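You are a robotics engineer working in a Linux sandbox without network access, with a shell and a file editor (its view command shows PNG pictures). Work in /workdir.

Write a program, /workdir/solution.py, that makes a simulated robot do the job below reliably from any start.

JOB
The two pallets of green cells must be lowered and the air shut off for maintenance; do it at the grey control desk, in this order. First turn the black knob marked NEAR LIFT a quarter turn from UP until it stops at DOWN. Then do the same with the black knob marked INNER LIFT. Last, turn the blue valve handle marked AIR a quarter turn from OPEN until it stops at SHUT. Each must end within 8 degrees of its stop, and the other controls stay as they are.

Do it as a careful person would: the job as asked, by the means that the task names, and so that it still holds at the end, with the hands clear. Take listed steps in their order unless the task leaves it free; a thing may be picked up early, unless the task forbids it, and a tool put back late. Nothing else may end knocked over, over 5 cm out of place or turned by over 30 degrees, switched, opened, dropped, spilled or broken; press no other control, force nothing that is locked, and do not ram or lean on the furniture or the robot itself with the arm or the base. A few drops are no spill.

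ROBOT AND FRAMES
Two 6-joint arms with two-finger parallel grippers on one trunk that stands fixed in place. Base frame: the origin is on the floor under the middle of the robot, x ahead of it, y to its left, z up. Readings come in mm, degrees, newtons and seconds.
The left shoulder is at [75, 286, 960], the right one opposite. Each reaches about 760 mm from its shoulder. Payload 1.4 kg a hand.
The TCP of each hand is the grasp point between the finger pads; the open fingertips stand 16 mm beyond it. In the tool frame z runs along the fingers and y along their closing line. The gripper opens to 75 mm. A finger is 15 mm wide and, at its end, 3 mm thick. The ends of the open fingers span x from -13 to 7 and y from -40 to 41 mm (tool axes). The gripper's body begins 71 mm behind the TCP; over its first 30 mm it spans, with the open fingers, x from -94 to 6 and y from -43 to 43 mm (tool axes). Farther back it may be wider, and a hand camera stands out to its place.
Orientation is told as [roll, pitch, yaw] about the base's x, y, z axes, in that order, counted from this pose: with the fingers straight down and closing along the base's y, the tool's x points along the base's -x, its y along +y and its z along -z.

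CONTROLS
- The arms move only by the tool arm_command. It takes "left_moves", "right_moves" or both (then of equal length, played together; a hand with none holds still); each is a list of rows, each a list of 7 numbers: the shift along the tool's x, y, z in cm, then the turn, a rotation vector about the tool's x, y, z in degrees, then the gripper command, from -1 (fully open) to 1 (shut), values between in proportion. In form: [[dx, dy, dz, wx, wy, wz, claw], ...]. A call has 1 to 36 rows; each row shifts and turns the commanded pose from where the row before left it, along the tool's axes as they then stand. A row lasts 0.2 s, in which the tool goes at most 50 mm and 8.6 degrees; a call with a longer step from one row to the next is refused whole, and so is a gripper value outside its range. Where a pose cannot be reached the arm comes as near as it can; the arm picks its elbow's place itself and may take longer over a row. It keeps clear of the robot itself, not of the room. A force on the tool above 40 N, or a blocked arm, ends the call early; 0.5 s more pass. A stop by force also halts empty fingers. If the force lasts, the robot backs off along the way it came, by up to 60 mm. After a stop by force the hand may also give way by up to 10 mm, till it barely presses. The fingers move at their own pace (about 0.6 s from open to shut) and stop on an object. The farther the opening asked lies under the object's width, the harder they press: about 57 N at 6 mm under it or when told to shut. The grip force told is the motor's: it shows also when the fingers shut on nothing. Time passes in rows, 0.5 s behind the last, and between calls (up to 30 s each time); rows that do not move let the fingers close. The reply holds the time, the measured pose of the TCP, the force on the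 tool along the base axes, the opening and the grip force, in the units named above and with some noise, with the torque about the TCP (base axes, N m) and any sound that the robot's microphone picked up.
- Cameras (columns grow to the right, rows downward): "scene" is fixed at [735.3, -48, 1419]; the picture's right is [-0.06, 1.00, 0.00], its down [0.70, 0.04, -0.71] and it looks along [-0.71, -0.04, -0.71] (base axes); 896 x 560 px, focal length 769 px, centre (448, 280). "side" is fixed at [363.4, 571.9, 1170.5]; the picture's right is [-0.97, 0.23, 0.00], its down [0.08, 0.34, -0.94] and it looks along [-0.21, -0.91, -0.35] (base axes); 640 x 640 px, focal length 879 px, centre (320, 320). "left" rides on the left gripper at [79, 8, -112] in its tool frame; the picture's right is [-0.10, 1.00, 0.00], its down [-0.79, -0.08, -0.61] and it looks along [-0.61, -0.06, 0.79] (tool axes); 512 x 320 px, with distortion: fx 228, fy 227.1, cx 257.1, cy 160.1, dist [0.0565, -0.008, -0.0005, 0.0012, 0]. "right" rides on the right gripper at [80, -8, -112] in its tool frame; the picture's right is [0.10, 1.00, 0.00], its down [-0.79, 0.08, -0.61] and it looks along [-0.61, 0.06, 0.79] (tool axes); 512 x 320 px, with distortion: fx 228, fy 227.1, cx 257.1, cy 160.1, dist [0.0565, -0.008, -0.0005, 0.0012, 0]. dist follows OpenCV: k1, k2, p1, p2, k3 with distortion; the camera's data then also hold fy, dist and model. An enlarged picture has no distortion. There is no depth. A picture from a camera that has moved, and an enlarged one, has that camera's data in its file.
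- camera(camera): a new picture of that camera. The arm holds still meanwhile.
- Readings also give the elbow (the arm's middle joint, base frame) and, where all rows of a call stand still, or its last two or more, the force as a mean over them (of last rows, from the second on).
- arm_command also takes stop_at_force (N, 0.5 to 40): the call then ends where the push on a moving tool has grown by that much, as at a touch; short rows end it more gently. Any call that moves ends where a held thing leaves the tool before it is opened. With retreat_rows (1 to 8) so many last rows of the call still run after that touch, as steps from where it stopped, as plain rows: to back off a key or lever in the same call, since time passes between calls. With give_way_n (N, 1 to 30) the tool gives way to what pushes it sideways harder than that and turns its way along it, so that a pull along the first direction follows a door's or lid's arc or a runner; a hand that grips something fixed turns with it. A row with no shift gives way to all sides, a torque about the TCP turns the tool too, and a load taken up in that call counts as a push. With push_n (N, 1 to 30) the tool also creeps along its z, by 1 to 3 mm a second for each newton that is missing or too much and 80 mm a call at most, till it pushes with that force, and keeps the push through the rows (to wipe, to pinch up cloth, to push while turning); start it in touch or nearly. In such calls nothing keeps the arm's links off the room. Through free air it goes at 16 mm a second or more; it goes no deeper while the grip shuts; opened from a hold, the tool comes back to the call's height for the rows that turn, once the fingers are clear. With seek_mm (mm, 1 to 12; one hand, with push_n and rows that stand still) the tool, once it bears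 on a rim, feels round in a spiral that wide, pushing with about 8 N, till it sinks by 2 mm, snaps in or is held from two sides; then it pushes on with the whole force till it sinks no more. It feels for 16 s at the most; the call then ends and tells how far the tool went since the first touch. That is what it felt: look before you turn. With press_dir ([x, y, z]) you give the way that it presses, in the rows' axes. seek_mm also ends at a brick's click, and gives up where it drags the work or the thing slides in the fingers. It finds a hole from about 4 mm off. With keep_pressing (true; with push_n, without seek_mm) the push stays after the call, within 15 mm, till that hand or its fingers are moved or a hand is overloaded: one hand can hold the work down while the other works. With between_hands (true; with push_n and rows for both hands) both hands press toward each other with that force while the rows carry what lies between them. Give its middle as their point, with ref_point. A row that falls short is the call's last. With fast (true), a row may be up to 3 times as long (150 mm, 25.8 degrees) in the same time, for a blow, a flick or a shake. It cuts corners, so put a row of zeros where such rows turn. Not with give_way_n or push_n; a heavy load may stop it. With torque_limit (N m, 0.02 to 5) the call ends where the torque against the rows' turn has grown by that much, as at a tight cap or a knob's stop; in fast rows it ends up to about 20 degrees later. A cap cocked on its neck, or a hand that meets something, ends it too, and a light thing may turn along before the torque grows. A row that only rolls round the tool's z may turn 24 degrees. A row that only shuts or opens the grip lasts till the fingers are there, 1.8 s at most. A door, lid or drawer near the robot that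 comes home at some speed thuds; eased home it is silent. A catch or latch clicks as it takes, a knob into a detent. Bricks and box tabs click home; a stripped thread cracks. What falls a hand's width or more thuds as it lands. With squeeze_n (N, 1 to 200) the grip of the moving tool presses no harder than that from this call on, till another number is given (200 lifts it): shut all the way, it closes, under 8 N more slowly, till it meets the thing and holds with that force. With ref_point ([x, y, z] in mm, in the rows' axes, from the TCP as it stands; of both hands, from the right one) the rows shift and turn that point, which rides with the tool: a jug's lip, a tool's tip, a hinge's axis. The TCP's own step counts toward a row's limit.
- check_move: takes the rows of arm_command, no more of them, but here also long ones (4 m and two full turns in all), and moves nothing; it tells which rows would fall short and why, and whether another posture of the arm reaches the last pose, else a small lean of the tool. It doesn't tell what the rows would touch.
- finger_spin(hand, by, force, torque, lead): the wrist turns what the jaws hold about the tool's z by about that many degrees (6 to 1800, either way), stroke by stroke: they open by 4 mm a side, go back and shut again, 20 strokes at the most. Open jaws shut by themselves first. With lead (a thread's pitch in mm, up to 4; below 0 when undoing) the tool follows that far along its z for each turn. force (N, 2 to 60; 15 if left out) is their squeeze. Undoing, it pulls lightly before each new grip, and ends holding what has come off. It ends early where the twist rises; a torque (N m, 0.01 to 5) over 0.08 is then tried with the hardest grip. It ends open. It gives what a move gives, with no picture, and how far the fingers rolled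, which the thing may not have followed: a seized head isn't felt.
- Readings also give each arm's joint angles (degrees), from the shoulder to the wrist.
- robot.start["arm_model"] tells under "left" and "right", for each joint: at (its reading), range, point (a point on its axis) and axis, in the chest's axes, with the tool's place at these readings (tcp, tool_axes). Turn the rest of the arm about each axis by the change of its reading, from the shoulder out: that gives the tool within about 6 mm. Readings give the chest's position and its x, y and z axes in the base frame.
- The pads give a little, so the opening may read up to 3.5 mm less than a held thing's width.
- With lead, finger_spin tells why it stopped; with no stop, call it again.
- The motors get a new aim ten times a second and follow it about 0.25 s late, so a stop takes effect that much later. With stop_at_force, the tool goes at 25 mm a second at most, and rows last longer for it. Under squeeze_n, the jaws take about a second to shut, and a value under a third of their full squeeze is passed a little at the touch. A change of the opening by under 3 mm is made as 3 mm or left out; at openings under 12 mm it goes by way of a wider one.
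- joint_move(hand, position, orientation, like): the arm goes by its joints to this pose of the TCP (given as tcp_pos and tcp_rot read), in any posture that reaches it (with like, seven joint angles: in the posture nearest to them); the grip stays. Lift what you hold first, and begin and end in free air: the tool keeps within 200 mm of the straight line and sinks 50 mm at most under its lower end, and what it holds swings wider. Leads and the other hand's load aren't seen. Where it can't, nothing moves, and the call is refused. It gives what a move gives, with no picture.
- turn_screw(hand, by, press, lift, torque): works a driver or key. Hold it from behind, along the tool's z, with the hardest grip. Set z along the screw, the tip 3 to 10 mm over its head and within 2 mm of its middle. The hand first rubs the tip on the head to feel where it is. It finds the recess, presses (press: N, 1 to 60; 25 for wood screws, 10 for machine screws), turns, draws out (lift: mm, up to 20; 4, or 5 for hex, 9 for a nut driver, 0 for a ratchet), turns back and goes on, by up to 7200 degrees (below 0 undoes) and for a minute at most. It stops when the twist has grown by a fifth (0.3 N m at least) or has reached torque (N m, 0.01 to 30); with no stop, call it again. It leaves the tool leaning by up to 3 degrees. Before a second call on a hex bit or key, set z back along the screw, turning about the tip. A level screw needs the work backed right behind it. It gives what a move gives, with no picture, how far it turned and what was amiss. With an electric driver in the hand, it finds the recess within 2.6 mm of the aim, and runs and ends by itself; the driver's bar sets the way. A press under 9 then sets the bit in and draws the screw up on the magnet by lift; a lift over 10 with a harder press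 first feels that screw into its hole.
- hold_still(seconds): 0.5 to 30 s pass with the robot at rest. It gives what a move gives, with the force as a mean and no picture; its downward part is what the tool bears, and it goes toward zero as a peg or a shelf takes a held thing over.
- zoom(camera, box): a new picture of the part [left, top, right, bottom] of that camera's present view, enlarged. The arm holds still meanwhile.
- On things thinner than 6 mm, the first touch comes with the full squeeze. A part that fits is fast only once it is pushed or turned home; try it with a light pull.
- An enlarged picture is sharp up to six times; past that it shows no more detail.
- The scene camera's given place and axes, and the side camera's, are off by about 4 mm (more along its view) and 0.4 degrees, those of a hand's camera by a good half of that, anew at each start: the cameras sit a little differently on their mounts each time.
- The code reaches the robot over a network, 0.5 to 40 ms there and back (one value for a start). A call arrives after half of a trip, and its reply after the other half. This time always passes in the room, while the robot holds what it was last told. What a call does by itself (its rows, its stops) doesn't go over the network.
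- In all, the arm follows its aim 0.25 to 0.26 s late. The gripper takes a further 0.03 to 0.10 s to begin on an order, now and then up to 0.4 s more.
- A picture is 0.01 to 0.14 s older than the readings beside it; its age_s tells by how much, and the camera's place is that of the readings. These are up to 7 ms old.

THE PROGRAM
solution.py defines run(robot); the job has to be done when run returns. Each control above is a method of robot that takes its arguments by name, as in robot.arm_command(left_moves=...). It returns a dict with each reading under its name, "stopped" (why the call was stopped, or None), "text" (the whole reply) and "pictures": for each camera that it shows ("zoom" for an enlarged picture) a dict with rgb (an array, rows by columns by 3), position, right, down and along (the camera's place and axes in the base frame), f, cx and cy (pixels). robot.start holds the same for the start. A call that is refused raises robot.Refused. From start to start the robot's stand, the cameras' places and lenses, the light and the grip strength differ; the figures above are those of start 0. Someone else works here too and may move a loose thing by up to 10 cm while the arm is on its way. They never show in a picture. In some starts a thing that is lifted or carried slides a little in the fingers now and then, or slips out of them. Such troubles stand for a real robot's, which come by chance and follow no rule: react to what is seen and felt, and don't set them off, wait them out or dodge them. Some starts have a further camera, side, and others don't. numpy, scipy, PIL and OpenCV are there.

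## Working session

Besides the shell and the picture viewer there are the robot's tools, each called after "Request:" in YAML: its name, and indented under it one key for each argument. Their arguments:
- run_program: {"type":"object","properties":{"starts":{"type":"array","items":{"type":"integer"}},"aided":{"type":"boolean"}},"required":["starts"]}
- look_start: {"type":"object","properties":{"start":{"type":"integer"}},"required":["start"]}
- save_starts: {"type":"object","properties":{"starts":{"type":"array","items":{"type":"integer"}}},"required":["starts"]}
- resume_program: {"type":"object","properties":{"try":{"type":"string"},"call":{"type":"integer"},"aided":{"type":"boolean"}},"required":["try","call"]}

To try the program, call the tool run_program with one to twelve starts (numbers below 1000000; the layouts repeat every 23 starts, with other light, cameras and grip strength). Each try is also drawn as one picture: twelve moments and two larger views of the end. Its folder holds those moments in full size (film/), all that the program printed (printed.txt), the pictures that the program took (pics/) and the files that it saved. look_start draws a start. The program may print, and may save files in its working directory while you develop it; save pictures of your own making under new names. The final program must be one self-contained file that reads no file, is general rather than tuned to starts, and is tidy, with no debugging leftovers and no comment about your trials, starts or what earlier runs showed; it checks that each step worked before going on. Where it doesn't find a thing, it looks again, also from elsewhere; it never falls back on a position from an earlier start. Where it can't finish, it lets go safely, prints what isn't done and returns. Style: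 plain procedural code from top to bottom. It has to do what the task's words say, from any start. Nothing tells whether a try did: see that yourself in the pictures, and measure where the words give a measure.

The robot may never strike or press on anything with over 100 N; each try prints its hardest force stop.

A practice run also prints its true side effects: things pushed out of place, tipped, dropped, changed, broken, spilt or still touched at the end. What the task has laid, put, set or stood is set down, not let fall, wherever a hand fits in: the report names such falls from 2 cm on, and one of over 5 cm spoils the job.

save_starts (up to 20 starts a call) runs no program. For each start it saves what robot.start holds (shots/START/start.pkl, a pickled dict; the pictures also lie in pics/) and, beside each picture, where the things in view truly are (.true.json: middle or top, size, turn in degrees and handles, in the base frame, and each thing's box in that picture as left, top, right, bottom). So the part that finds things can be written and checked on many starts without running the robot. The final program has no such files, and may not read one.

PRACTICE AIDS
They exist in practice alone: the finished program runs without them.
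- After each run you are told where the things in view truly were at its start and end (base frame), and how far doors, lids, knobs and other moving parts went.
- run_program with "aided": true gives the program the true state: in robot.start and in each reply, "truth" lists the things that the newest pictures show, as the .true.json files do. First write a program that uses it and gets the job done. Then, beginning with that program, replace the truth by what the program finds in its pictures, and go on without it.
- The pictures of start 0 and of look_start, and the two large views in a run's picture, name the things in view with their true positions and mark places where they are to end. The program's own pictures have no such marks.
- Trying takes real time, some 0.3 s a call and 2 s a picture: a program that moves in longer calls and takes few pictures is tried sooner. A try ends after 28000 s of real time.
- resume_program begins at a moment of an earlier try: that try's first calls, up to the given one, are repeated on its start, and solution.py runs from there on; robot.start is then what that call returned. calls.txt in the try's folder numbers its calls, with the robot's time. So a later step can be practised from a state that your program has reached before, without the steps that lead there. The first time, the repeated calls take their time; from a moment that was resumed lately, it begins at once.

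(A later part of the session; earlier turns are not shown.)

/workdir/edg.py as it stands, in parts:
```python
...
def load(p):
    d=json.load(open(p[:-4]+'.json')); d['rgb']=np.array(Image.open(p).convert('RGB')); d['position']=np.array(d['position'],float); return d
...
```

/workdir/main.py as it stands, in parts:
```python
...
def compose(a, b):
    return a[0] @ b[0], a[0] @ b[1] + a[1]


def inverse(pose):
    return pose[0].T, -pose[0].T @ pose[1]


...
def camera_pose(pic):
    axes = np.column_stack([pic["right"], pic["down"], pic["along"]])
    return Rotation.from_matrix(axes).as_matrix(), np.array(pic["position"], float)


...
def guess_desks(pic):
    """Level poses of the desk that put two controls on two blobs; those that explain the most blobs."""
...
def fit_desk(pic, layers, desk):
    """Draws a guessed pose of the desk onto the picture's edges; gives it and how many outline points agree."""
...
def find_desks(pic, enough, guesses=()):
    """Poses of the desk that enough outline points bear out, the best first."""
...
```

```bash
cd /workdir && cat solution.py
```

```text
"""Lowers both lifts and shuts off the air at the grey control desk.

The desk is found by fitting a drawing of its face to the pictures. The same fit, in a hand's
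camera, tells where that hand truly is, so every grip is aimed by sight. The plates' names are
read, each handle is turned until its stop is felt, and its white line is then measured.
A pose is a pair (axes, place); lengths are in mm and angles in degrees.
"""
import itertools

import cv2
import numpy as np
from scipy.ndimage import map_coordinates
from scipy.optimize import least_squares
from scipy.spatial.transform import Rotation

# The desk's face, measured from the foot of the valve: x away from the operator, y to the left, z up.
PLATES = [  # near x, far x, right y, left y, colour
    (-55, 30, -42.5, 42.5, "pale"),
    (-55, 30, -157.5, -72.5, "pale"),
    (-55, 30, -272.5, -187.5, "pale"),
    (-55, 30, -407.5, -322.5, "pale"),
    (64.5, 124.5, -320, -260, "pale"),
    (40, 125, -42.5, 42.5, "yellow"),
    (54.5, 134.5, -430, -350, "yellow"),
    (70, 120, -240, -70, "dark"),
]
CONTROLS = [("blue", (0, 0, 12)), ("black", (0, -115, 12)), ("black", (0, -230, 12)), ("black", (0, -365, 12)),
            ("red", (95, 0, 12)), ("blue", (95, -290, 8)), ("red", (95, -390, 42))]
FRONT_ROW = [place[1] for _, place in CONTROLS if place[0] == 0]
NAMES = ["AIR", "INNER LIFT", "NEAR LIFT", "BELT"]
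BAR_TOP = 26.0

# Name, the way its white line points at first and at the stop (from the desk's x), and the stop's mark.
JOB = [("NEAR LIFT", 180, 90, "DOWN"), ("INNER LIFT", 180, 90, "DOWN"), ("AIR", 90, 180, "SHUT")]
AT_STOP, ALLOWED = 4.0, 8.0                    # how near its stop a handle is brought, and has to end

DOWNWARD = np.diag([-1.0, 1.0, -1.0])          # the tool's axes with the fingers straight down
WRIST = np.array([-44.0, 0.0, -200.0])         # middle of the wrist in the tool frame
FINGERTIP = np.array([6.5, 1.3, 14.0])         # the corner that the camera sees, y from the pad's face
RAISED = np.array([0, -20, 0, 85, 75, 90, 0])  # joint angles of a parked arm
FULL_OPENING, WORK_OPENING = 75.0, 40.0
GRIP_HEIGHT, HOVER_HEIGHT = 14.0, 55.0         # of the fingertips over the desk's face
VIEWPOINTS = [(-110, 180, 10, 100, 80), (-110, 155, 10, 100, 90), (-40, 170, 10, 120, 70)]  # as grip_pose takes them


class Setback(Exception):
    """A step did not work."""


# ---------------------------------------------------------------- geometry

def turn_about(axes, degrees):
    return Rotation.from_euler(axes, degrees, degrees=True).as_matrix()


def turn_by(vector):
    return Rotation.from_rotvec(vector, degrees=True).as_matrix()


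def turn_between(a, b):
    return Rotation.from_matrix(a.T @ b).as_rotvec(degrees=True)


def compose(a, b):
    return a[0] @ b[0], a[0] @ b[1] + a[1]


def inverse(pose):
    return pose[0].T, -pose[0].T @ pose[1]


def carry(pose, points):
    return np.asarray(points, float) @ pose[0].T + pose[1]


def camera_pose(pic):
    axes = np.column_stack([pic["right"], pic["down"], pic["along"]])
    return Rotation.from_matrix(axes).as_matrix(), np.array(pic["position"], float)


def project(pic, points):
    """Where points of the base frame show in a picture; whole numbers are pixel centres."""
    local = carry(inverse(camera_pose(pic)), points)
    depth = np.maximum(local[..., 2], 1e-3)
    x, y = local[..., 0] / depth, local[..., 1] / depth
    if "dist" in pic:
        k1, k2, p1, p2, _ = pic["dist"]
        r2 = np.minimum(x * x + y * y, 3.0)
        gain = 1 + k1 * r2 + k2 * r2 * r2
        x, y = (x * gain + 2 * p1 * x * y + p2 * (r2 + 2 * x * x),
                y * gain + 2 * p2 * x * y + p1 * (r2 + 2 * y * y))
    return np.stack([pic["f"] * x + pic["cx"], pic.get("fy", pic["f"]) * y + pic["cy"]], -1) - 0.5


def sight_line(pic, pixel):
    lens = np.array([[pic["f"], 0, pic["cx"]], [0, pic.get("fy", pic["f"]), pic["cy"]], [0, 0, 1]], float)
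    distortion = np.array(pic.get("dist", np.zeros(5)), float)
    x, y = cv2.undistortPoints(np.array([[pixel]], float) + 0.5, lens, distortion)[0, 0]
    return camera_pose(pic)[0] @ [x, y, 1]


def sample(image, pixels):
    return map_coordinates(image, [pixels[..., 1], pixels[..., 0]], order=1, cval=np.nan)


# ---------------------------------------------------------------- finding the desk in a picture

def plate_outlines():
    """Points on the plates' outlines, the way inward at each, and its plate's colour."""
    points, inward, colours = [], [], []
    for near, far, right, left, colour in PLATES:
        for x in np.arange(near + 5, far - 4, 4.0):
            points += [(x, right, 0), (x, left, 0)]
            inward += [(0, 1, 0), (0, -1, 0)]
        for y in np.arange(right + 5, left - 4, 4.0):
            points += [(near, y, 0), (far, y, 0)]
            inward += [(1, 0, 0), (-1, 0, 0)]
        colours += [colour] * (len(points) - len(colours))
    return np.array(points, float), np.array(inward, float), np.array(colours)


OUTLINE, INWARD, OUTLINE_COLOUR = plate_outlines()


def find_blobs(pic):
    """Colour and middle of each compact blue, red or black patch."""
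    rgb = cv2.GaussianBlur(pic["rgb"].astype(np.float32), (0, 0), 1.0)
    red, green, blue = np.moveaxis(rgb / (rgb.mean((0, 1)) + 1) * rgb.mean(), 2, 0)
    grey = rgb.mean(2).astype(np.uint8)
    masks = {"blue": (blue > 1.6 * red + 10) & (blue > 1.25 * green),
             "red": (red > 1.7 * green + 10) & (red > 1.7 * blue + 10),
             "black": grey < 0.4 * cv2.medianBlur(grey, 61)}
    blobs = []
    for colour, mask in masks.items():
        mask = cv2.morphologyEx(mask.astype(np.uint8), cv2.MORPH_CLOSE, np.ones((3, 3), np.uint8))
        mask = cv2.morphologyEx(mask, cv2.MORPH_OPEN, np.ones((5, 5), np.uint8))
        _, _, stats, middles = cv2.connectedComponentsWithStats(mask)
        compact = [(area, middle) for (_, _, w, h, area), middle in zip(stats[1:], middles[1:])
                   if 50 < area < 6000 and area > 0.45 * w * h and max(w, h) < 2.2 * min(w, h)]
        compact.sort(key=lambda blob: -blob[0])
        blobs += [(colour, middle) for _, middle in compact[:12]]
    return blobs


def guess_desks(pic):
    """Level poses of the desk that put two controls on two blobs; those that explain the most blobs."""
    blobs = find_blobs(pic)
    lines = [sight_line(pic, middle) for _, middle in blobs]
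    middles = np.array([middle for _, middle in blobs])
    places = np.array([place for _, place in CONTROLS], float)
    alike = np.array([[kind == colour for colour, _ in blobs] for kind, _ in CONTROLS], bool)
    matches = [(places[control], lines[blob] / -lines[blob][2])
               for control, blob in zip(*np.nonzero(alike)) if lines[blob][2] < -0.1]
    guesses = []
    for (a, line_a), (b, line_b) in itertools.combinations(matches, 2):
        span, seen_span = complex(*(b - a)[:2]), complex(*(line_b - line_a)[:2])
        if not span or not seen_span:
            continue
        drop, yaw = abs(span / seen_span), np.angle(seen_span / span, deg=True)
        if abs(yaw) > 60 or not 80 < drop < 1500:
            continue
        axes = turn_about("z", yaw)
        desk = axes, pic["position"] + drop * (line_a + line_b) / 2 - axes @ (a + b) / 2
        gaps = np.linalg.norm(project(pic, carry(desk, places))[:, None] - middles, axis=2)
        guesses.append((np.exp(-(np.where(alike, gaps, 1e3).min(1) / 15) ** 2).sum(), desk))
    guesses.sort(key=lambda guess: -guess[0])
    return [desk for _, desk in guesses[:8]]


def match_edges(pic, layers, desk, reach):
    """For each outline point: its pixel, the way inward there, and how far that way edges show (else inf)."""
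    pixels = project(pic, carry(desk, OUTLINE))
    along = project(pic, carry(desk, OUTLINE + np.cross(INWARD, [0, 0, 1]))) - pixels
    along /= np.linalg.norm(along, axis=1, keepdims=True) + 1e-9
    across = project(pic, carry(desk, OUTLINE + INWARD)) - pixels
    across -= along * (across * along).sum(1, keepdims=True)
    across /= np.linalg.norm(across, axis=1, keepdims=True) + 1e-9

    offsets = np.arange(-reach - 3, reach + 3.1, 0.5)
    probes = (pixels[:, None, None] + offsets[:, None, None] * across[:, None, None]
              + np.array([-1.5, 0, 1.5])[:, None] * along[:, None, None])
    bright, yellow = (sample(layer, probes).mean(2) for layer in layers)
    colour = OUTLINE_COLOUR[:, None]
    signal = np.where(colour == "yellow", yellow, np.where(colour == "dark", -bright, bright))
    slope = signal[:, 8:-4] - signal[:, 4:-8]
    step = signal[:, 12:] - signal[:, :-12]

    # An edge counts if it has its plate's contrast and the bare desk lies outside it, not a finger or a knob.
    least, most = np.where(colour == "pale", 0.06, 0.4), np.where(colour == "pale", 0.5, 9.0)
    desk_level = np.nanpercentile(np.r_[bright[:, 2 * reach], 0], 75)
    edge = (step > least) & (step < most) & (slope > 0.3 * least) & (bright[:, :-12] > desk_level - 0.55)
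    before, peak, after = slope[:, :-2], slope[:, 1:-1], slope[:, 2:]
    shifts = offsets[7:-7] + 0.25 * (before - after) / np.minimum(before - 2 * peak + after, -1e-9)
    return pixels, across, np.where(edge[:, 1:-1] & (peak >= before) & (peak > after), shifts, np.inf)


def fit_desk(pic, layers, desk):
    """Draws a guessed pose of the desk onto the picture's edges; gives it and how many outline points agree."""
    for reach in (12, 8, 5, 3, 2, 2):
        pixels, across, shifts = match_edges(pic, layers, desk, reach)
        found = np.isfinite(shifts).any(1)
        if found.sum() < 30:
            return desk, 0
        points, pixels, across, shifts = carry(desk, OUTLINE[found]), pixels[found], across[found], shifts[found]
        middle = points.mean(0)
        nudges = [*np.eye(3), *(np.cross(axis, points - middle) * np.radians(1) for axis in np.eye(3))]
        effect = np.stack([((project(pic, points + nudge / 10) - pixels) * across).sum(1) * 10 for nudge in nudges], 1)
        left_over = shifts
        for width in np.geomspace(reach, max(reach / 6, 0.4), 8):
            weights = 1 / (1 + (left_over / width) ** 2) ** 2
            shift = np.average(np.nan_to_num(shifts, posinf=0), axis=1, weights=weights)
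            weighted = effect.T * weights.max(1)
            change = np.linalg.solve(weighted @ effect + 0.05 * np.eye(6), weighted @ shift)
            left_over = shifts - (effect @ change)[:, None]
        turn = turn_by(change[3:])
        desk = compose((turn, middle + change[:3] - turn @ middle), desk)
    return desk, int((np.abs(left_over).min(1) < 0.8).sum())


def find_desks(pic, enough, guesses=()):
    """Poses of the desk that enough outline points bear out, the best first."""
    rgb = np.log(cv2.GaussianBlur(pic["rgb"].astype(np.float32), (0, 0), 0.7) + 8)
    layers = rgb.min(2), rgb[..., :2].mean(2) - rgb[..., 2]     # the dimmest channel is the last to burn out
    fits = [fit_desk(pic, layers, guess) for guess in [*guesses, *guess_desks(pic)]]
    fits.sort(key=lambda fit: -fit[1])
    return [desk for desk, agree in fits if agree >= enough and desk[0][2, 2] > np.cos(np.radians(15))]


# ---------------------------------------------------------------- reading enlarged pictures

def word_shape(ink):
    """A line of print, cropped, brought to a common size and scaled for correlation."""
    left, top, width, height = cv2.boundingRect((ink > 0.5).astype(np.uint8))
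    shape = cv2.resize(ink[top:top + height, left:left + width], (150, 20), interpolation=cv2.INTER_AREA)
    shape = cv2.GaussianBlur(shape, (0, 0), 2.0, sigmaY=1.5)
    return (shape - shape.mean()) / (np.linalg.norm(shape - shape.mean()) + 1e-9)


def name_scores(pic, seen, foot_y):
    x, y = np.meshgrid(np.arange(-37.5, -54, -0.2), foot_y + np.arange(40.5, -40.5, -0.2), indexing="ij")
    strip = sample(pic["rgb"].mean(2), project(pic, carry(seen, np.stack([x, y, 0 * x], -1))))
    if np.isnan(strip).any():
        return np.zeros(len(NAMES))
    black, paper = np.percentile(strip, [3, 80])
    if black > 0.75 * paper:
        return np.zeros(len(NAMES))
    printed = word_shape(np.clip((paper - strip) / (paper - black), 0, 1))
    drawn = [cv2.putText(np.zeros((90, 500), np.uint8), name, (10, 70), cv2.FONT_HERSHEY_SIMPLEX, 2, 1, 6)
             for name in NAMES]
    return np.array([(word_shape(word.astype(float)) * printed).sum() for word in drawn])


def read_name(pic, seen, foot_y):
    """The name on a plate of the front row, or None where it cannot be told."""
    scores = name_scores(pic, seen, foot_y)
    second, best = np.sort(scores)[-2:]
    return NAMES[scores.argmax()] if best > 0.4 and best > second + 0.12 else None


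def read_pointer(pic, seen, foot_y):
    """The way that the white line on a handle points, or None where it is hidden."""
    light = np.log(cv2.GaussianBlur(pic["rgb"][..., 0].astype(np.float32), (0, 0), 1.0) + 20)
    angles = np.arange(-45, 315, 0.5)
    ahead = np.stack([np.cos(np.radians(angles)), np.sin(np.radians(angles)), 0 * angles], 1)[:, None, None]
    points = (ahead * np.arange(4, 15.6, 0.5)[:, None] + [0, foot_y, BAR_TOP]
              + np.cross([0, 0, 1], ahead) * np.arange(-4, 4.01, 0.2)[:, None, None])
    strips = sample(light, project(pic, carry(seen, points)))
    line = (strips[:, 7:-13] + strips[:, 10:-10] + strips[:, 13:-7]) / 3
    ridge = np.nan_to_num(line - np.maximum(strips[:, :-20], strips[:, 20:]))
    throughout = np.percentile(ridge, 25, axis=2)
    if throughout.max() < 0.25:
        return None
    score = throughout + ridge.mean(2)
    weights = np.maximum(score - 0.85 * score.max(), 0).sum(1)
    weights[np.abs(angles - angles[score.max(1).argmax()]) > 12] = 0
    return float(np.average(angles, weights=weights))


def find_fingertip(pic, expected):
    """The top of the dark finger that rises from below before a light ground, or None."""
    grey = cv2.GaussianBlur(pic["rgb"].mean(2).astype(np.float32), (0, 0), 1.2)
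    column, row = np.round(project(pic, expected)).astype(int)
    if not (80 <= column < grey.shape[1] and 40 <= row < grey.shape[0] - 100):
        return None
    ground = np.median(grey[:row, column - 80:column + 80])
    _, parts = cv2.connectedComponents((grey < 0.65 * ground).astype(np.uint8))
    below = parts[row + 60:row + 100, column - 80:column + 80]
    if not below.any():
        return None
    rows, columns = np.nonzero(parts == np.bincount(below[below > 0]).argmax())
    return np.array([columns[rows <= rows.min() + 4].mean(), rows.min() - 0.5])


# ---------------------------------------------------------------- the arms

def read_pose(reply, hand):
    return turn_about("xyz", reply[hand + "_tcp_rot"]) @ DOWNWARD, np.array(reply[hand + "_tcp_pos"], float)


def new_arm(robot, hand):
    """What is known of an arm. Its bias is the turn, and the wrist's shift, from the pose as read to the true one."""
    pose = read_pose(robot.start, hand)
    return {"hand": hand, "pose": pose, "joints": np.array(robot.start[hand + "_joint angles"], float),
            "width": robot.start[hand + "_gripper_width"], "opening": FULL_OPENING, "at_desk": False,
< truncated lines 305-343 >
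... low

    def miss(angles):
        axes, place = pose_of_joints(robot, hand, np.insert(angles, 2, 0))
        return np.r_[place - pose[1], 3 * turn_between(axes, pose[0])]

    fit = least_squares(miss, [30, 35, 85, 55, 90, 0], bounds=(low[moving], high[moving]), xtol=1e-4)
    joints = np.insert(fit.x, 2, 0)
    spare = min(np.minimum(joints - low, high - joints)[moving].min(), joints[3] - 25)
    return joints, spare if np.linalg.norm(fit.fun) < 2 else -np.inf


def play(robot, arm, poses, step_mm=30.0, step_degrees=7.0, **options):
    """Moves the hand by the steps between these poses as read; tells why it was stopped, if it was."""
    hand, claw, rows = arm["hand"], 1 - 2 * arm["opening"] / FULL_OPENING, []
    for (axes, start), (end_axes, end) in zip(poses, poses[1:]):
        turn = turn_between(axes, end_axes)
        count = int(max(np.linalg.norm(end - start) / step_mm, np.linalg.norm(turn) / step_degrees)) + 1
        for k in range(count):
            shift_cm = (end - start) @ axes @ turn_by(turn * k / count) / count / 10
            rows.append([*shift_cm.tolist(), *(turn / count).tolist(), claw])
    for first in range(0, len(rows), 36):
        reply = robot.arm_command(**{hand + "_moves": rows[first:first + 36]}, **options)
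        arm.update(pose=read_pose(reply, hand), joints=np.array(reply[hand + "_joint angles"], float),
                   width=reply[hand + "_gripper_width"])
        if reply["stopped"]:
            return reply["stopped"]
    return None


def move(robot, arm, poses, *steps, **options):
    stopped = play(robot, arm, poses, *steps, **options)
    if stopped:
        raise Setback(f"the {arm['hand']} arm was stopped ({stopped})")


def set_opening(robot, arm, opening, **options):
    arm["opening"] = opening
    play(robot, arm, [arm["pose"]] * 7, **options)


def swing(robot, arm, *postures):
    """Moves through free air by the joints."""
    postures = [arm["joints"], *postures]
    path = postures[:1]
    for start, end in zip(postures, postures[1:]):
        path += list(np.linspace(start, end, int(np.abs(end - start).max() / 3.5) + 2)[1:])
    move(robot, arm, [pose_of_joints(robot, arm["hand"], joints) for joints in path], 45, 8)
    if np.abs(arm["joints"] - postures[-1]).max() > 15:
        raise Setback(f"the {arm['hand']} arm did not get where it was sent")


def park(robot, arm):
    """Raises the hand higher than the post beside the desk, and only then brings it before its shoulder."""
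    if np.abs(arm["joints"] - RAISED).max() > 6:
        swing(robot, arm, np.r_[arm["joints"][0], RAISED[1:6], arm["joints"][6]], RAISED)
    arm["at_desk"] = False


def make_way(robot, arm):
    """Parks an arm, unless it already stands swung out to its own side."""
    if arm["joints"][0] > -20:
        park(robot, arm)


def fly_to(robot, arm, desk, pose):
    """Brings the hand to a pose in the free air over the desk."""
    joints, spare = joints_for_pose(robot, arm["hand"], as_read(arm, desk, pose))
    if spare == -np.inf:
        raise Setback(f"a place over the desk is out of the {arm['hand']} arm's reach")
    if not arm["at_desk"]:
        park(robot, arm)
    arm["at_desk"] = True
    swing(robot, arm, joints)


def let_go(robot, arm):
    """Opens the fingers and lifts them straight off the handle."""
    set_opening(robot, arm, WORK_OPENING)
    if arm["width"] < WORK_OPENING - 8:
        set_opening(robot, arm, WORK_OPENING)
    axes, place = arm["pose"]
    play(robot, arm, [(axes, place), (axes, place + [0, 0, HOVER_HEIGHT - GRIP_HEIGHT + 5])], 12)


# ---------------------------------------------------------------- looking with a hand's camera

def hand_picture(robot, arm, box=None):
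    if box is None:
        pic = robot.camera(camera=arm["hand"])["pictures"][arm["hand"]]
    else:
        pic = robot.zoom(camera=arm["hand"], box=box)["pictures"]["zoom"]
    arm["pose"] = compose(camera_pose(pic), inverse(arm["mount"]))
    return {**pic, "position": pic["position"] + arm["pose"][0] @ arm["mount_error"]}


def close_up(robot, arm, pic, points):
    """An enlarged picture of the part of pic that holds these points."""
    pixels, size = project(pic, points), np.array(pic["rgb"].shape[1::-1])
    half = size * np.clip(((np.ptp(pixels, axis=0) + 30) / size).max(), 3 / 16, 1) / 2
    middle = np.clip((pixels.min(0) + pixels.max(0)) / 2, half, size - half)
    return hand_picture(robot, arm, [int(edge) for edge in (*(middle - half), *(middle + half))])


def sight_desk(robot, arm, desk):
    """Finds the desk with the hand's camera and so renews the arm's bias. Gives the picture and the desk as seen."""
    for _ in range(2):
        pic = hand_picture(robot, arm)
        read_axes, read_place = arm["pose"]
        expected = compose(arm["pose"], inverse(over_desk(arm, desk)))
        for seen in find_desks(pic, 100, [expected]):
            axes, place = compose(desk, compose(inverse(seen), arm["pose"]))
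            wrist_shift = place - read_place + (axes - read_axes) @ WRIST
            if np.linalg.norm(wrist_shift) < 60 and np.linalg.norm(turn_between(read_axes, axes)) < 20:
                arm["bias"] = axes @ read_axes.T, wrist_shift
                return pic, seen
    raise Setback(f"the {arm['hand']} camera does not show the desk clearly")


def measure_mount(robot, arm):
    """Corrects the camera's given place on the hand so that the open fingertips show where they are."""
    pic, views = hand_picture(robot, arm), []
    for side in (-1, 1):
        corner = (FINGERTIP + [0, arm["width"] / 2, 0]) * [1, side, 1]
        zoom = close_up(robot, arm, pic, carry(arm["pose"], [corner]))
        tip = carry(arm["pose"], corner)
        views.append((zoom, tip, find_fingertip(zoom, tip)))
    if any(pixel is None for _, _, pixel in views):
        return False

    def miss(shift):
        return np.concatenate([project(zoom, tip - shift) - pixel for zoom, tip, pixel in views])

    fit = least_squares(miss, np.zeros(3))
    if np.abs(fit.fun).max() > 4 or np.linalg.norm(fit.x) > 18:
        return False
    arm["mount_error"] = arm["mount_error"] + fit.x @ arm["pose"][0]
    return True


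def calibrate_camera(robot, arm, desk, foot_y, lean):
    """Holds the open fingers before bare parts of the desk's face until their tips have been measured."""
    back = HOVER_HEIGHT * np.tan(np.radians(30 + lean)) - 10
    arm["opening"] = FULL_OPENING
    fly_to(robot, arm, desk, grip_pose(foot_y, 180, lean, HOVER_HEIGHT + 20, back))
    for further in (0, 20, -15):
        sight_desk(robot, arm, desk)
        pose = grip_pose(foot_y, 180, lean, HOVER_HEIGHT, back + further)
        move(robot, arm, [arm["pose"], as_read(arm, desk, pose)])
        if measure_mount(robot, arm):
            break
    else:
        print(f"The {arm['hand']} camera does not show the fingertips clearly; going by its given place.")
    arm["calibrated"] = True


def look_at_name(robot, arm, view, foot_y):
    corners = [(x, foot_y + y, 0) for x in (-55, -36) for y in (-42, 42)]
    return read_name(close_up(robot, arm, view[0], carry(view[1], corners)), view[1], foot_y)


def look_at_pointer(robot, arm, view, foot_y):
    corners = [(x, foot_y + y, BAR_TOP) for x in (-20, 20) for y in (-20, 20)]
    return read_pointer(close_up(robot, arm, view[0], carry(view[1], corners)), view[1], foot_y)


def view_front_row(robot, arm, desk, viewpoint):
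    """A picture of the front row from one of the viewpoints and the desk as seen in it, or None."""
    try:
        fly_to(robot, arm, desk, grip_pose(*viewpoint))
        return sight_desk(robot, arm, desk)
    except Setback as setback:
        print(f"Looking from elsewhere: {setback}.")
        return None


# ---------------------------------------------------------------- the job

def levelled(seen, about):
    """The level pose of the desk nearest to a seen one, turned about a point."""
    axes = turn_about("z", np.degrees(np.arctan2(seen[0][1, 0], seen[0][0, 0])))
    return axes, about + axes @ seen[0].T @ (seen[1] - about)


def locate_desk(robot, arm):
    """The desk's pose in the base frame: from a fixed camera, or else from a hand's camera in several places."""
    for camera in ("scene", "side"):
        if camera in robot.start["pictures"]:
            for seen in find_desks(robot.camera(camera=camera)["pictures"][camera], 220):
                return levelled(seen, carry(seen, OUTLINE.mean(0)))
    park(robot, arm)
    for heading in (40, 15, 60, -10):
        swing(robot, arm, np.array([heading, 10, 0, 85, 80, 90, heading], float))
        for seen in find_desks(hand_picture(robot, arm), 220):
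            return levelled(seen, carry(arm["pose"], WRIST))
    raise Setback("the control desk was not found")


def read_plates(robot, arm, desk):
    """Where along the front row each control of the job is, by the names on the plates."""
    for viewpoint in VIEWPOINTS:
        view = view_front_row(robot, arm, desk, viewpoint)
        if view is None:
            continue
        names = [look_at_name(robot, arm, view, foot_y) for foot_y in FRONT_ROW]
        if all(names.count(name) == 1 for name, *_ in JOB):
            return dict(zip(names, FRONT_ROW))
    raise Setback("the names on the plates could not be read")


def choose_grip(robot, arms, desk, foot_y):
    """The arm and the lean that make the quarter turn with room in every joint; the left arm if it can."""
    options = []
    for hand, leans in (("left", (10, 15, 20, 25)), ("right", (0, -5, -10, -15))):
        for lean in leans:
            poses = [grip_pose(foot_y, pointer, lean, height)
                     for pointer in (185, 135, 85) for height in (GRIP_HEIGHT, HOVER_HEIGHT)]
            spare = min(joints_for_pose(robot, hand, as_read(arms[hand], desk, pose))[1] for pose in poses)
            if spare >= 12:
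                return arms[hand], lean
            options.append((spare, hand, lean))
    spare, hand, lean = max(options)
    if spare < 0:
        raise Setback("neither arm can make the turn")
    return arms[hand], lean


def steer_to(robot, arm, desk, pose, close, fair):
    """Leads the hand to a pose by sight until it is close; it has to end at least fairly near."""
    for _ in range(4):
        move(robot, arm, [arm["pose"], as_read(arm, desk, pose)], 8, stop_at_force=20)
        sight_desk(robot, arm, desk)
        axes, place = over_desk(arm, desk)
        miss = max(np.abs(place - pose[1]).max(), np.linalg.norm(turn_between(axes, pose[0])))
        if miss <= close:
            return
    if miss > fair:
        raise Setback("the hand does not settle on the handle")


def turn_handle(robot, arm, desk, foot_y, lean, pointer, stop):
    """From hovering over the handle: grips its bar and turns it about its own axis until the stop is felt."""
    height = arm["grip_height"]
    steer_to(robot, arm, desk, grip_pose(foot_y, pointer, lean, BAR_TOP + 12), 5, 8)
    steer_to(robot, arm, desk, grip_pose(foot_y, pointer, lean, height + 8), 4, 7)
    steer_to(robot, arm, desk, grip_pose(foot_y, pointer, lean, height), 2.5, 5)
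    set_opening(robot, arm, 0, squeeze_n=35)
    if arm["width"] > 14:
        set_opening(robot, arm, 0)
    if not 4 < arm["width"] <= 14:
        arm["grip_height"] += 3 if arm["width"] > 14 else -3    # wide: on the handle's round foot; shut: over its top
        raise Setback(f"the fingers do not hold the bar (opening {arm['width']:.0f} mm)")

    def arc(start, end):
        angles = np.linspace(start, end, int(abs(end - start) / 4) + 2)
        return [as_read(arm, desk, grip_pose(foot_y, angle, lean, height)) for angle in angles]

    way = np.sign(stop - pointer)
    nearly = stop - way * min(6, abs(stop - pointer))
    move(robot, arm, arc(pointer, nearly), torque_limit=0.8)
    play(robot, arm, arc(nearly, stop + way * 7), step_degrees=0.7, torque_limit=0.25)


def set_control(robot, arms, desk, name, foot_y, pointer, stop):
    """Turns one control until its line is seen at the stop, trying anew after a setback."""
    arm, lean = choose_grip(robot, arms, desk, foot_y)
    for other in arms.values():
        if other is not arm:
            make_way(robot, other)
    strokes = setbacks = 0
    while setbacks < 4:
        try:
            if not arm["calibrated"]:
                calibrate_camera(robot, arm, desk, foot_y, lean)
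            arm["opening"] = WORK_OPENING
            fly_to(robot, arm, desk, grip_pose(foot_y, pointer, lean, HOVER_HEIGHT + 5 * setbacks, 12 * setbacks))
            seen = look_at_pointer(robot, arm, sight_desk(robot, arm, desk), foot_y)
            if seen is None or not 80 < seen < 190:
                raise Setback("its white line does not show")
            pointer = seen
            if abs(pointer - stop) <= AT_STOP:
                return
            if strokes == 3:
                break
            try:
                turn_handle(robot, arm, desk, foot_y, lean, pointer, stop)
            finally:
                let_go(robot, arm)
            pointer, strokes = stop, strokes + 1
        except Setback as setback:
            print(f"{name}: {setback}.")
            setbacks += 1
    raise Setback(f"{name} could not be brought to its stop")


def check_controls(robot, arm, desk, feet):
    """A last look at the job's controls; gives the names of those that are not seen at their stops."""
    unconfirmed = [name for name, *_ in JOB]
    for viewpoint in VIEWPOINTS:
        view = view_front_row(robot, arm, desk, viewpoint)
        if view is None:
            continue
        for name, _, stop, mark in JOB:
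            pointer = look_at_pointer(robot, arm, view, feet[name]) if name in unconfirmed else None
            if pointer is not None and abs(pointer - stop) < ALLOWED:
                print(f"{name} is at {mark}, {abs(pointer - stop):.1f} degrees from its stop.")
                unconfirmed.remove(name)
        if not unconfirmed:
            break
    return unconfirmed


def run(robot):
    arms = {hand: new_arm(robot, hand) for hand in ("left", "right")}
    undone = [name for name, *_ in JOB]
    try:
        for arm in arms.values():
            make_way(robot, arm)
        desk = locate_desk(robot, arms["left"])
        feet = read_plates(robot, arms["left"], desk)
        for name, start, stop, _ in JOB:
            set_control(robot, arms, desk, name, feet[name], start, stop)
            undone.remove(name)
        make_way(robot, arms["right"])
        undone = check_controls(robot, arms["left"], desk, feet)
    except (Setback, robot.Refused) as trouble:
        print(f"Stopping: {trouble}.")
    for arm in arms.values():
        try:
            make_way(robot, arm)
        except (Setback, robot.Refused) as trouble:
            print(f"Could not park: {trouble}.")
    print("Not done: " + ", ".join(undone) + "." if undone else "Both lifts are down and the air is shut off.")
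```

```bash
cd /workdir && python3 - <<'E'
from PIL import Image, ImageDraw
import json
names=['019_left','022_left','025_left','027_left','034_left','040_left','042_left','044_left','047_left']
W,H=512,320
im=Image.new('RGB',(W*3,H*3))
for i,n in enumerate(names):
    p=Image.open(f'runs/016_start58824/pics/{n}.png').convert('RGB').resize((W,H))
    ImageDraw.Draw(p).text((5,5),n,fill=(255,0,0))
    im.paste(p,((i%3)*W,(i//3)*H))
    j=json.load(open(f'runs/016_start58824/pics/{n}.json'))
    print(n,j.get('position'),j.get('along'))
im.save('miss58824.png')
E
sed -n 300,346p solution.py
```

```text
019_left [226.3, -141.8, 943.8] [0.9201, -0.0967, -0.3797]
022_left [233.8, -140.3, 927.7] [0.914, -0.0875, -0.3961]
025_left [233.7, -140.3, 909.9] [0.9134, -0.0864, -0.3979]
027_left [232.6, -141.8, 900.3] [0.9168, -0.087, -0.3897]
034_left [222.8, -141.2, 946.5] [0.9153, -0.0844, -0.3939]
040_left [234.4, -138.2, 921.9] [0.9202, -0.0912, -0.3807]
042_left [234.3, -139.7, 921.4] [0.9198, -0.0939, -0.381]
044_left [233.7, -140.5, 912.1] [0.9191, -0.0958, -0.3821]
047_left [231.9, -140.7, 902.2] [0.9157, -0.0876, -0.3922]
def new_arm(robot, hand):
    """What is known of an arm. Its bias is the turn, and the wrist's shift, from the pose as read to the true one."""
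    pose = read_pose(robot.start, hand)
    return {"hand": hand, "pose": pose, "joints": np.array(robot.start[hand + "_joint angles"], float),
            "width": robot.start[hand + "_gripper_width"], "opening": FULL_OPENING, "at_desk": False,
            "mount": compose(inverse(pose), camera_pose(robot.start["pictures"][hand])),
            "mount_error": np.zeros(3), "calibrated": False, "bias": (np.eye(3), np.zeros(3)),
            "grip_height": GRIP_HEIGHT}


def as_read(arm, desk, pose):
    """The reading at which the hand truly has this pose over the desk."""
    axes, place = compose(desk, pose)
    read_axes = arm["bias"][0].T @ axes
    return read_axes, place + (axes - read_axes) @ WRIST - arm["bias"][1]


def over_desk(arm, desk):
    """The pose that the hand truly has over the desk."""
    read_axes, place = arm["pose"]
    axes = arm["bias"][0] @ read_axes
    return compose(inverse(desk), (axes, place + (read_axes - axes) @ WRIST + arm["bias"][1]))


def grip_pose(foot_y, pointer, lean, height, back=0.0):
    """The tool astride a handle's bar, its camera at the pointer's end and its wrist leaning that way."""
    heading = turn_about("z", pointer - 180)
    axes = heading @ DOWNWARD @ turn_about("y", -lean)
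    return axes, np.array([0, foot_y, height + 8]) - axes @ [0, 0, 8] - heading @ [back, 0, 0]


def pose_of_joints(robot, hand, joints):
    model = robot.start["arm_model"][hand]
    pose = np.array(robot.start["chest axes"], float).T, np.array(robot.start["chest position"], float)
    for axis, point, at, angle in zip(model["axis"], model["point"], model["at"], joints):
        turn = turn_by(np.array(axis) * (angle - at))
        pose = compose(pose, (turn, point - turn @ point))
    return compose(pose, (np.array(model["tool_axes"]).T, np.array(model["tcp"])))


def joints_for_pose(robot, hand, pose):
    """Joint angles for a pose, and the degrees they have to spare from their ends and from a stretched elbow."""
    low, high = np.array(robot.start["arm_model"][hand]["range"], float).T
    moving = high > low

    def miss(angles):
        axes, place = pose_of_joints(robot, hand, np.insert(angles, 2, 0))
```

View /workdir/miss58824.png

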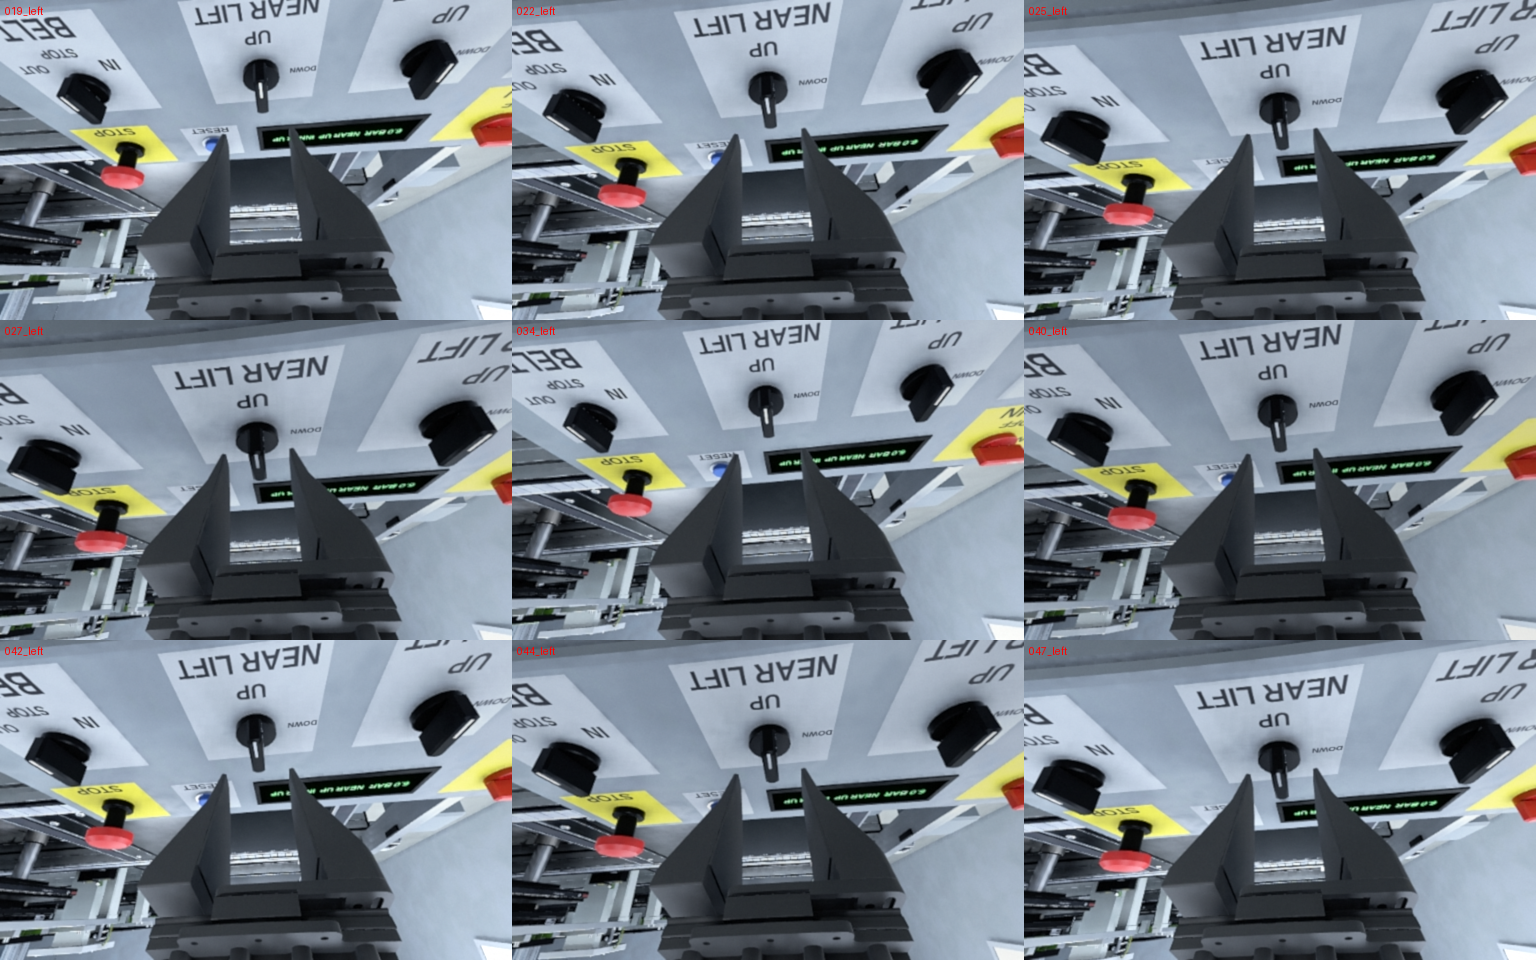

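View /workdir/runs/016_start58824/film.png

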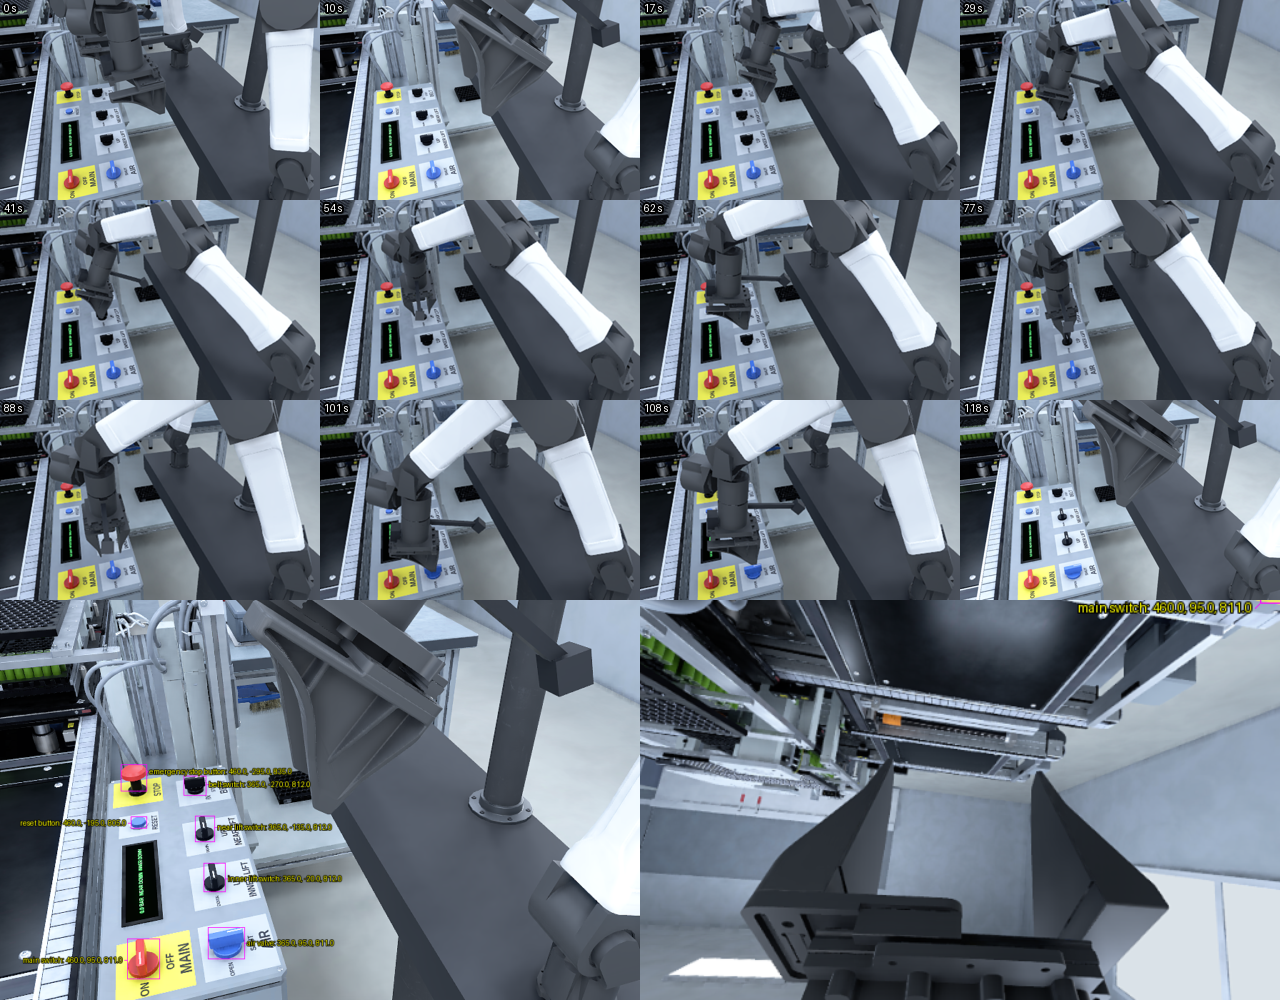

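```bash
cd /workdir && cat > gripz.py <<'E'
import sys, glob, json, re, numpy as np
from PIL import Image
from multiprocessing import Pool
import importlib.util
spec=importlib.util.spec_from_file_location('m','main.py'); m=importlib.util.module_from_spec(spec); spec.loader.exec_module(m)
def load(p):
    j=json.load(open(p[:-4]+'.json')); j['rgb']=np.array(Image.open(p).convert('RGB')); return j
def one(d):
    calls=[l.split() for l in open(d+'/calls.txt') if l.strip()]
    pics=sorted(p for p in glob.glob(d+'/pics/*.png') if not p.split('/')[-1].startswith('000'))
    looks=[i for i,c in enumerate(calls) if c[-1] in('camera','zoom')]
    if len(looks)!=len(pics): return d,None
    out=[]
    for i,p in zip(looks,pics):
        nxt=calls[i+1:i+5]
        if p.endswith('_left.png') and len(nxt)==4 and all(c[-1]=='arm_command' for c in nxt):
            pic=load(p)
            ds=m.find_desks(pic,100)
            if ds:
                cam=m.compose(m.inverse(ds[0]),m.camera_pose(pic))
                # height of the point of the picture where the fingertips stand, by the nominal mount
                out.append((p[-12:-9],round(cam[1][2],1),round(float(np.degrees(np.arcsin(-cam[0][2,2]))),1)))
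            else: out.append((p[-12:-9],None,None))
    return d,out
if __name__=='__main__':
    with Pool(4) as P:
        for d,o in P.map(one,sorted(glob.glob('runs/015_start*')+glob.glob('runs/016_start*'))): print(d,o)
E
timeout 500 python3 gripz.py
```

```text
runs/015_start111486 [('027', np.float64(126.6), 42.5), ('050', np.float64(128.4), 42.2), ('072', np.float64(128.3), 42.4)]
runs/015_start144171 [('029', np.float64(96.3), 27.5), ('056', np.float64(124.0), 42.5), ('079', np.float64(124.6), 42.3)]
runs/015_start229679 [('061', np.float64(128.9), 42.3), ('084', np.float64(129.8), 42.4)]
runs/015_start490406 [('059', np.float64(125.7), 42.5), ('080', np.float64(124.3), 42.1)]
runs/015_start553503 [('027', np.float64(114.6), 37.4), ('050', np.float64(123.4), 42.1), ('073', np.float64(123.7), 42.1)]
runs/015_start597427 [('027', np.float64(125.3), 42.5), ('050', np.float64(126.1), 42.5), ('073', np.float64(128.4), 42.1)]
runs/015_start75076 [('030', np.float64(94.5), 27.7), ('053', np.float64(124.6), 42.3), ('076', np.float64(125.1), 42.2)]
runs/015_start767176 [('027', np.float64(115.7), 37.7), ('050', np.float64(123.8), 42.4), ('073', np.float64(123.6), 42.1)]
runs/015_start810043 [('060', np.float64(132.0), 42.3), ('083', np.float64(129.3), 42.5)]
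runs/015_start880748 [('062', np.float64(128.4), 42.1), ('085', np.float64(128.3), 42.3)]
runs/015_start89733 [('034', np.float64(93.6), 27.7), ('059', np.float64(121.9), 42.3), ('082', np.float64(121.3), 42.3)]
runs/015_start983460 [('060', np.float64(123.5), 42.3), ('083', np.float64(122.8), 42.2)]
runs/016_start107611 [('034', np.float64(96.6), 27.4), ('057', np.float64(123.8), 42.0), ('080', np.float64(125.0), 42.1)]
runs/016_start131850 [('025', np.float64(126.4), 42.6), ('048', np.float64(126.9), 42.2), ('070', np.float64(127.3), 42.3)]
runs/016_start139031 [('059', np.float64(125.3), 42.2), ('082', np.float64(126.1), 42.2)]
runs/016_start325922 [('058', np.float64(127.4), 42.2), ('081', np.float64(128.3), 42.5)]
runs/016_start365074 [('029', np.float64(128.4), 42.3), ('052', np.float64(127.9), 42.6), ('075', np.float64(126.2), 42.3)]
runs/016_start58824 [('027', None, None), ('047', np.float64(97.4), 27.5), ('070', np.float64(126.1), 42.0), ('093', np.float64(125.7), 42.5)]
runs/016_start632631 [('027', np.float64(123.7), 42.3), ('050', np.float64(125.7), 42.4), ('072', np.float64(125.8), 42.4)]
runs/016_start642204 [('028', np.float64(94.8), 27.4), ('053', np.float64(126.0), 42.2), ('076', np.float64(124.6), 42.3)]
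runs/016_start655952 [('027', np.float64(96.3), 27.5), ('056', np.float64(121.4), 42.7), ('079', np.float64(123.0), 41.9)]
runs/016_start832919 [('031', np.float64(128.1), 42.4), ('054', np.float64(126.8), 42.7), ('076', np.float64(126.4), 42.2)]
runs/016_start854611 [('062', np.float64(124.7), 42.3), ('085', np.float64(128.3), 42.3)]
runs/016_start91401 [('029', np.float64(124.1), 42.6), ('052', np.float64(123.0), 42.1), ('074', np.float64(124.6), 42.2)]
```

```bash
cd /workdir && cat > gripz2.py <<'E'
from gripz import *
d='runs/016_start58824/pics/'
ref=load(d+'047_left.png'); seen=m.find_desks(ref,100)[0]
for n in ['013','015','019','022','025','027','034','038','040','042','044','047']:
    pic=load(d+n+'_left.png')
    rgb=np.log(m.cv2.GaussianBlur(pic['rgb'].astype(np.float32),(0,0),0.7)+8)
    layers=rgb.min(2), rgb[...,:2].mean(2)-rgb[...,2]
    fits=[m.fit_desk(pic,layers,g) for g in [seen,*m.guess_desks(pic)]]
    fits.sort(key=lambda f:-f[1])
    s=''
    for ds,a in fits[:2]:
        cam=m.compose(m.inverse(ds),m.camera_pose(pic))
        s+=f'  n={a} cam={np.round(cam[1],1)} pitch={np.degrees(np.arcsin(-cam[0][2,2])):.1f}'
    print(n,np.round(pic['position'],1),s)
E
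python3 gripz2.py
```

```text
013 [ 164.6 -135.4  957.7]   n=413 cam=[-186.8 -218.   153.3] pitch=27.2  n=413 cam=[-186.8 -218.   153.3] pitch=27.2
015 [ 163.4 -140.   942.1]   n=390 cam=[-187.4 -222.5  137.4] pitch=26.9  n=390 cam=[-187.4 -222.5  137.4] pitch=26.9
019 [ 226.3 -141.8  943.8]   n=335 cam=[-128.1 -224.4  138.7] pitch=26.6  n=335 cam=[-128.1 -224.4  138.7] pitch=26.6
022 [ 233.8 -140.3  927.7]   n=319 cam=[-120.5 -223.   123.1] pitch=27.8  n=319 cam=[-120.5 -223.   123.1] pitch=27.8
025 [ 233.7 -140.3  909.9]   n=313 cam=[-120.5 -222.5  105.6] pitch=27.9  n=313 cam=[-120.5 -222.5  105.6] pitch=27.9
027 [ 232.6 -141.8  900.3]   n=307 cam=[-119.8 -223.2   95.5] pitch=27.4  n=126 cam=[   66.  -3362.6     8.6] pitch=33.4
034 [ 222.8 -141.2  946.5]   n=359 cam=[-129.9 -223.4  140.1] pitch=27.7  n=359 cam=[-129.9 -223.4  140.1] pitch=27.7
038 [ 227.4 -143.6  931.1]   n=337 cam=[-127.3 -226.3  125.7] pitch=26.9  n=337 cam=[-127.3 -226.3  125.7] pitch=26.9
040 [ 234.4 -138.2  921.9]   n=314 cam=[-120.3 -220.8  116.8] pitch=26.8  n=314 cam=[-120.3 -220.8  116.8] pitch=26.8
042 [ 234.3 -139.7  921.4]   n=314 cam=[-119.8 -222.   116.3] pitch=26.8  n=314 cam=[-119.8 -222.   116.3] pitch=26.8
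044 [ 233.7 -140.5  912.1]   n=319 cam=[-119.5 -222.5  107.6] pitch=26.9  n=319 cam=[-119.5 -222.5  107.6] pitch=26.9
047 [ 231.9 -140.7  902.2]   n=306 cam=[-120.5 -222.2   97.4] pitch=27.5  n=306 cam=[-120.5 -222.2   97.4] pitch=27.5
```

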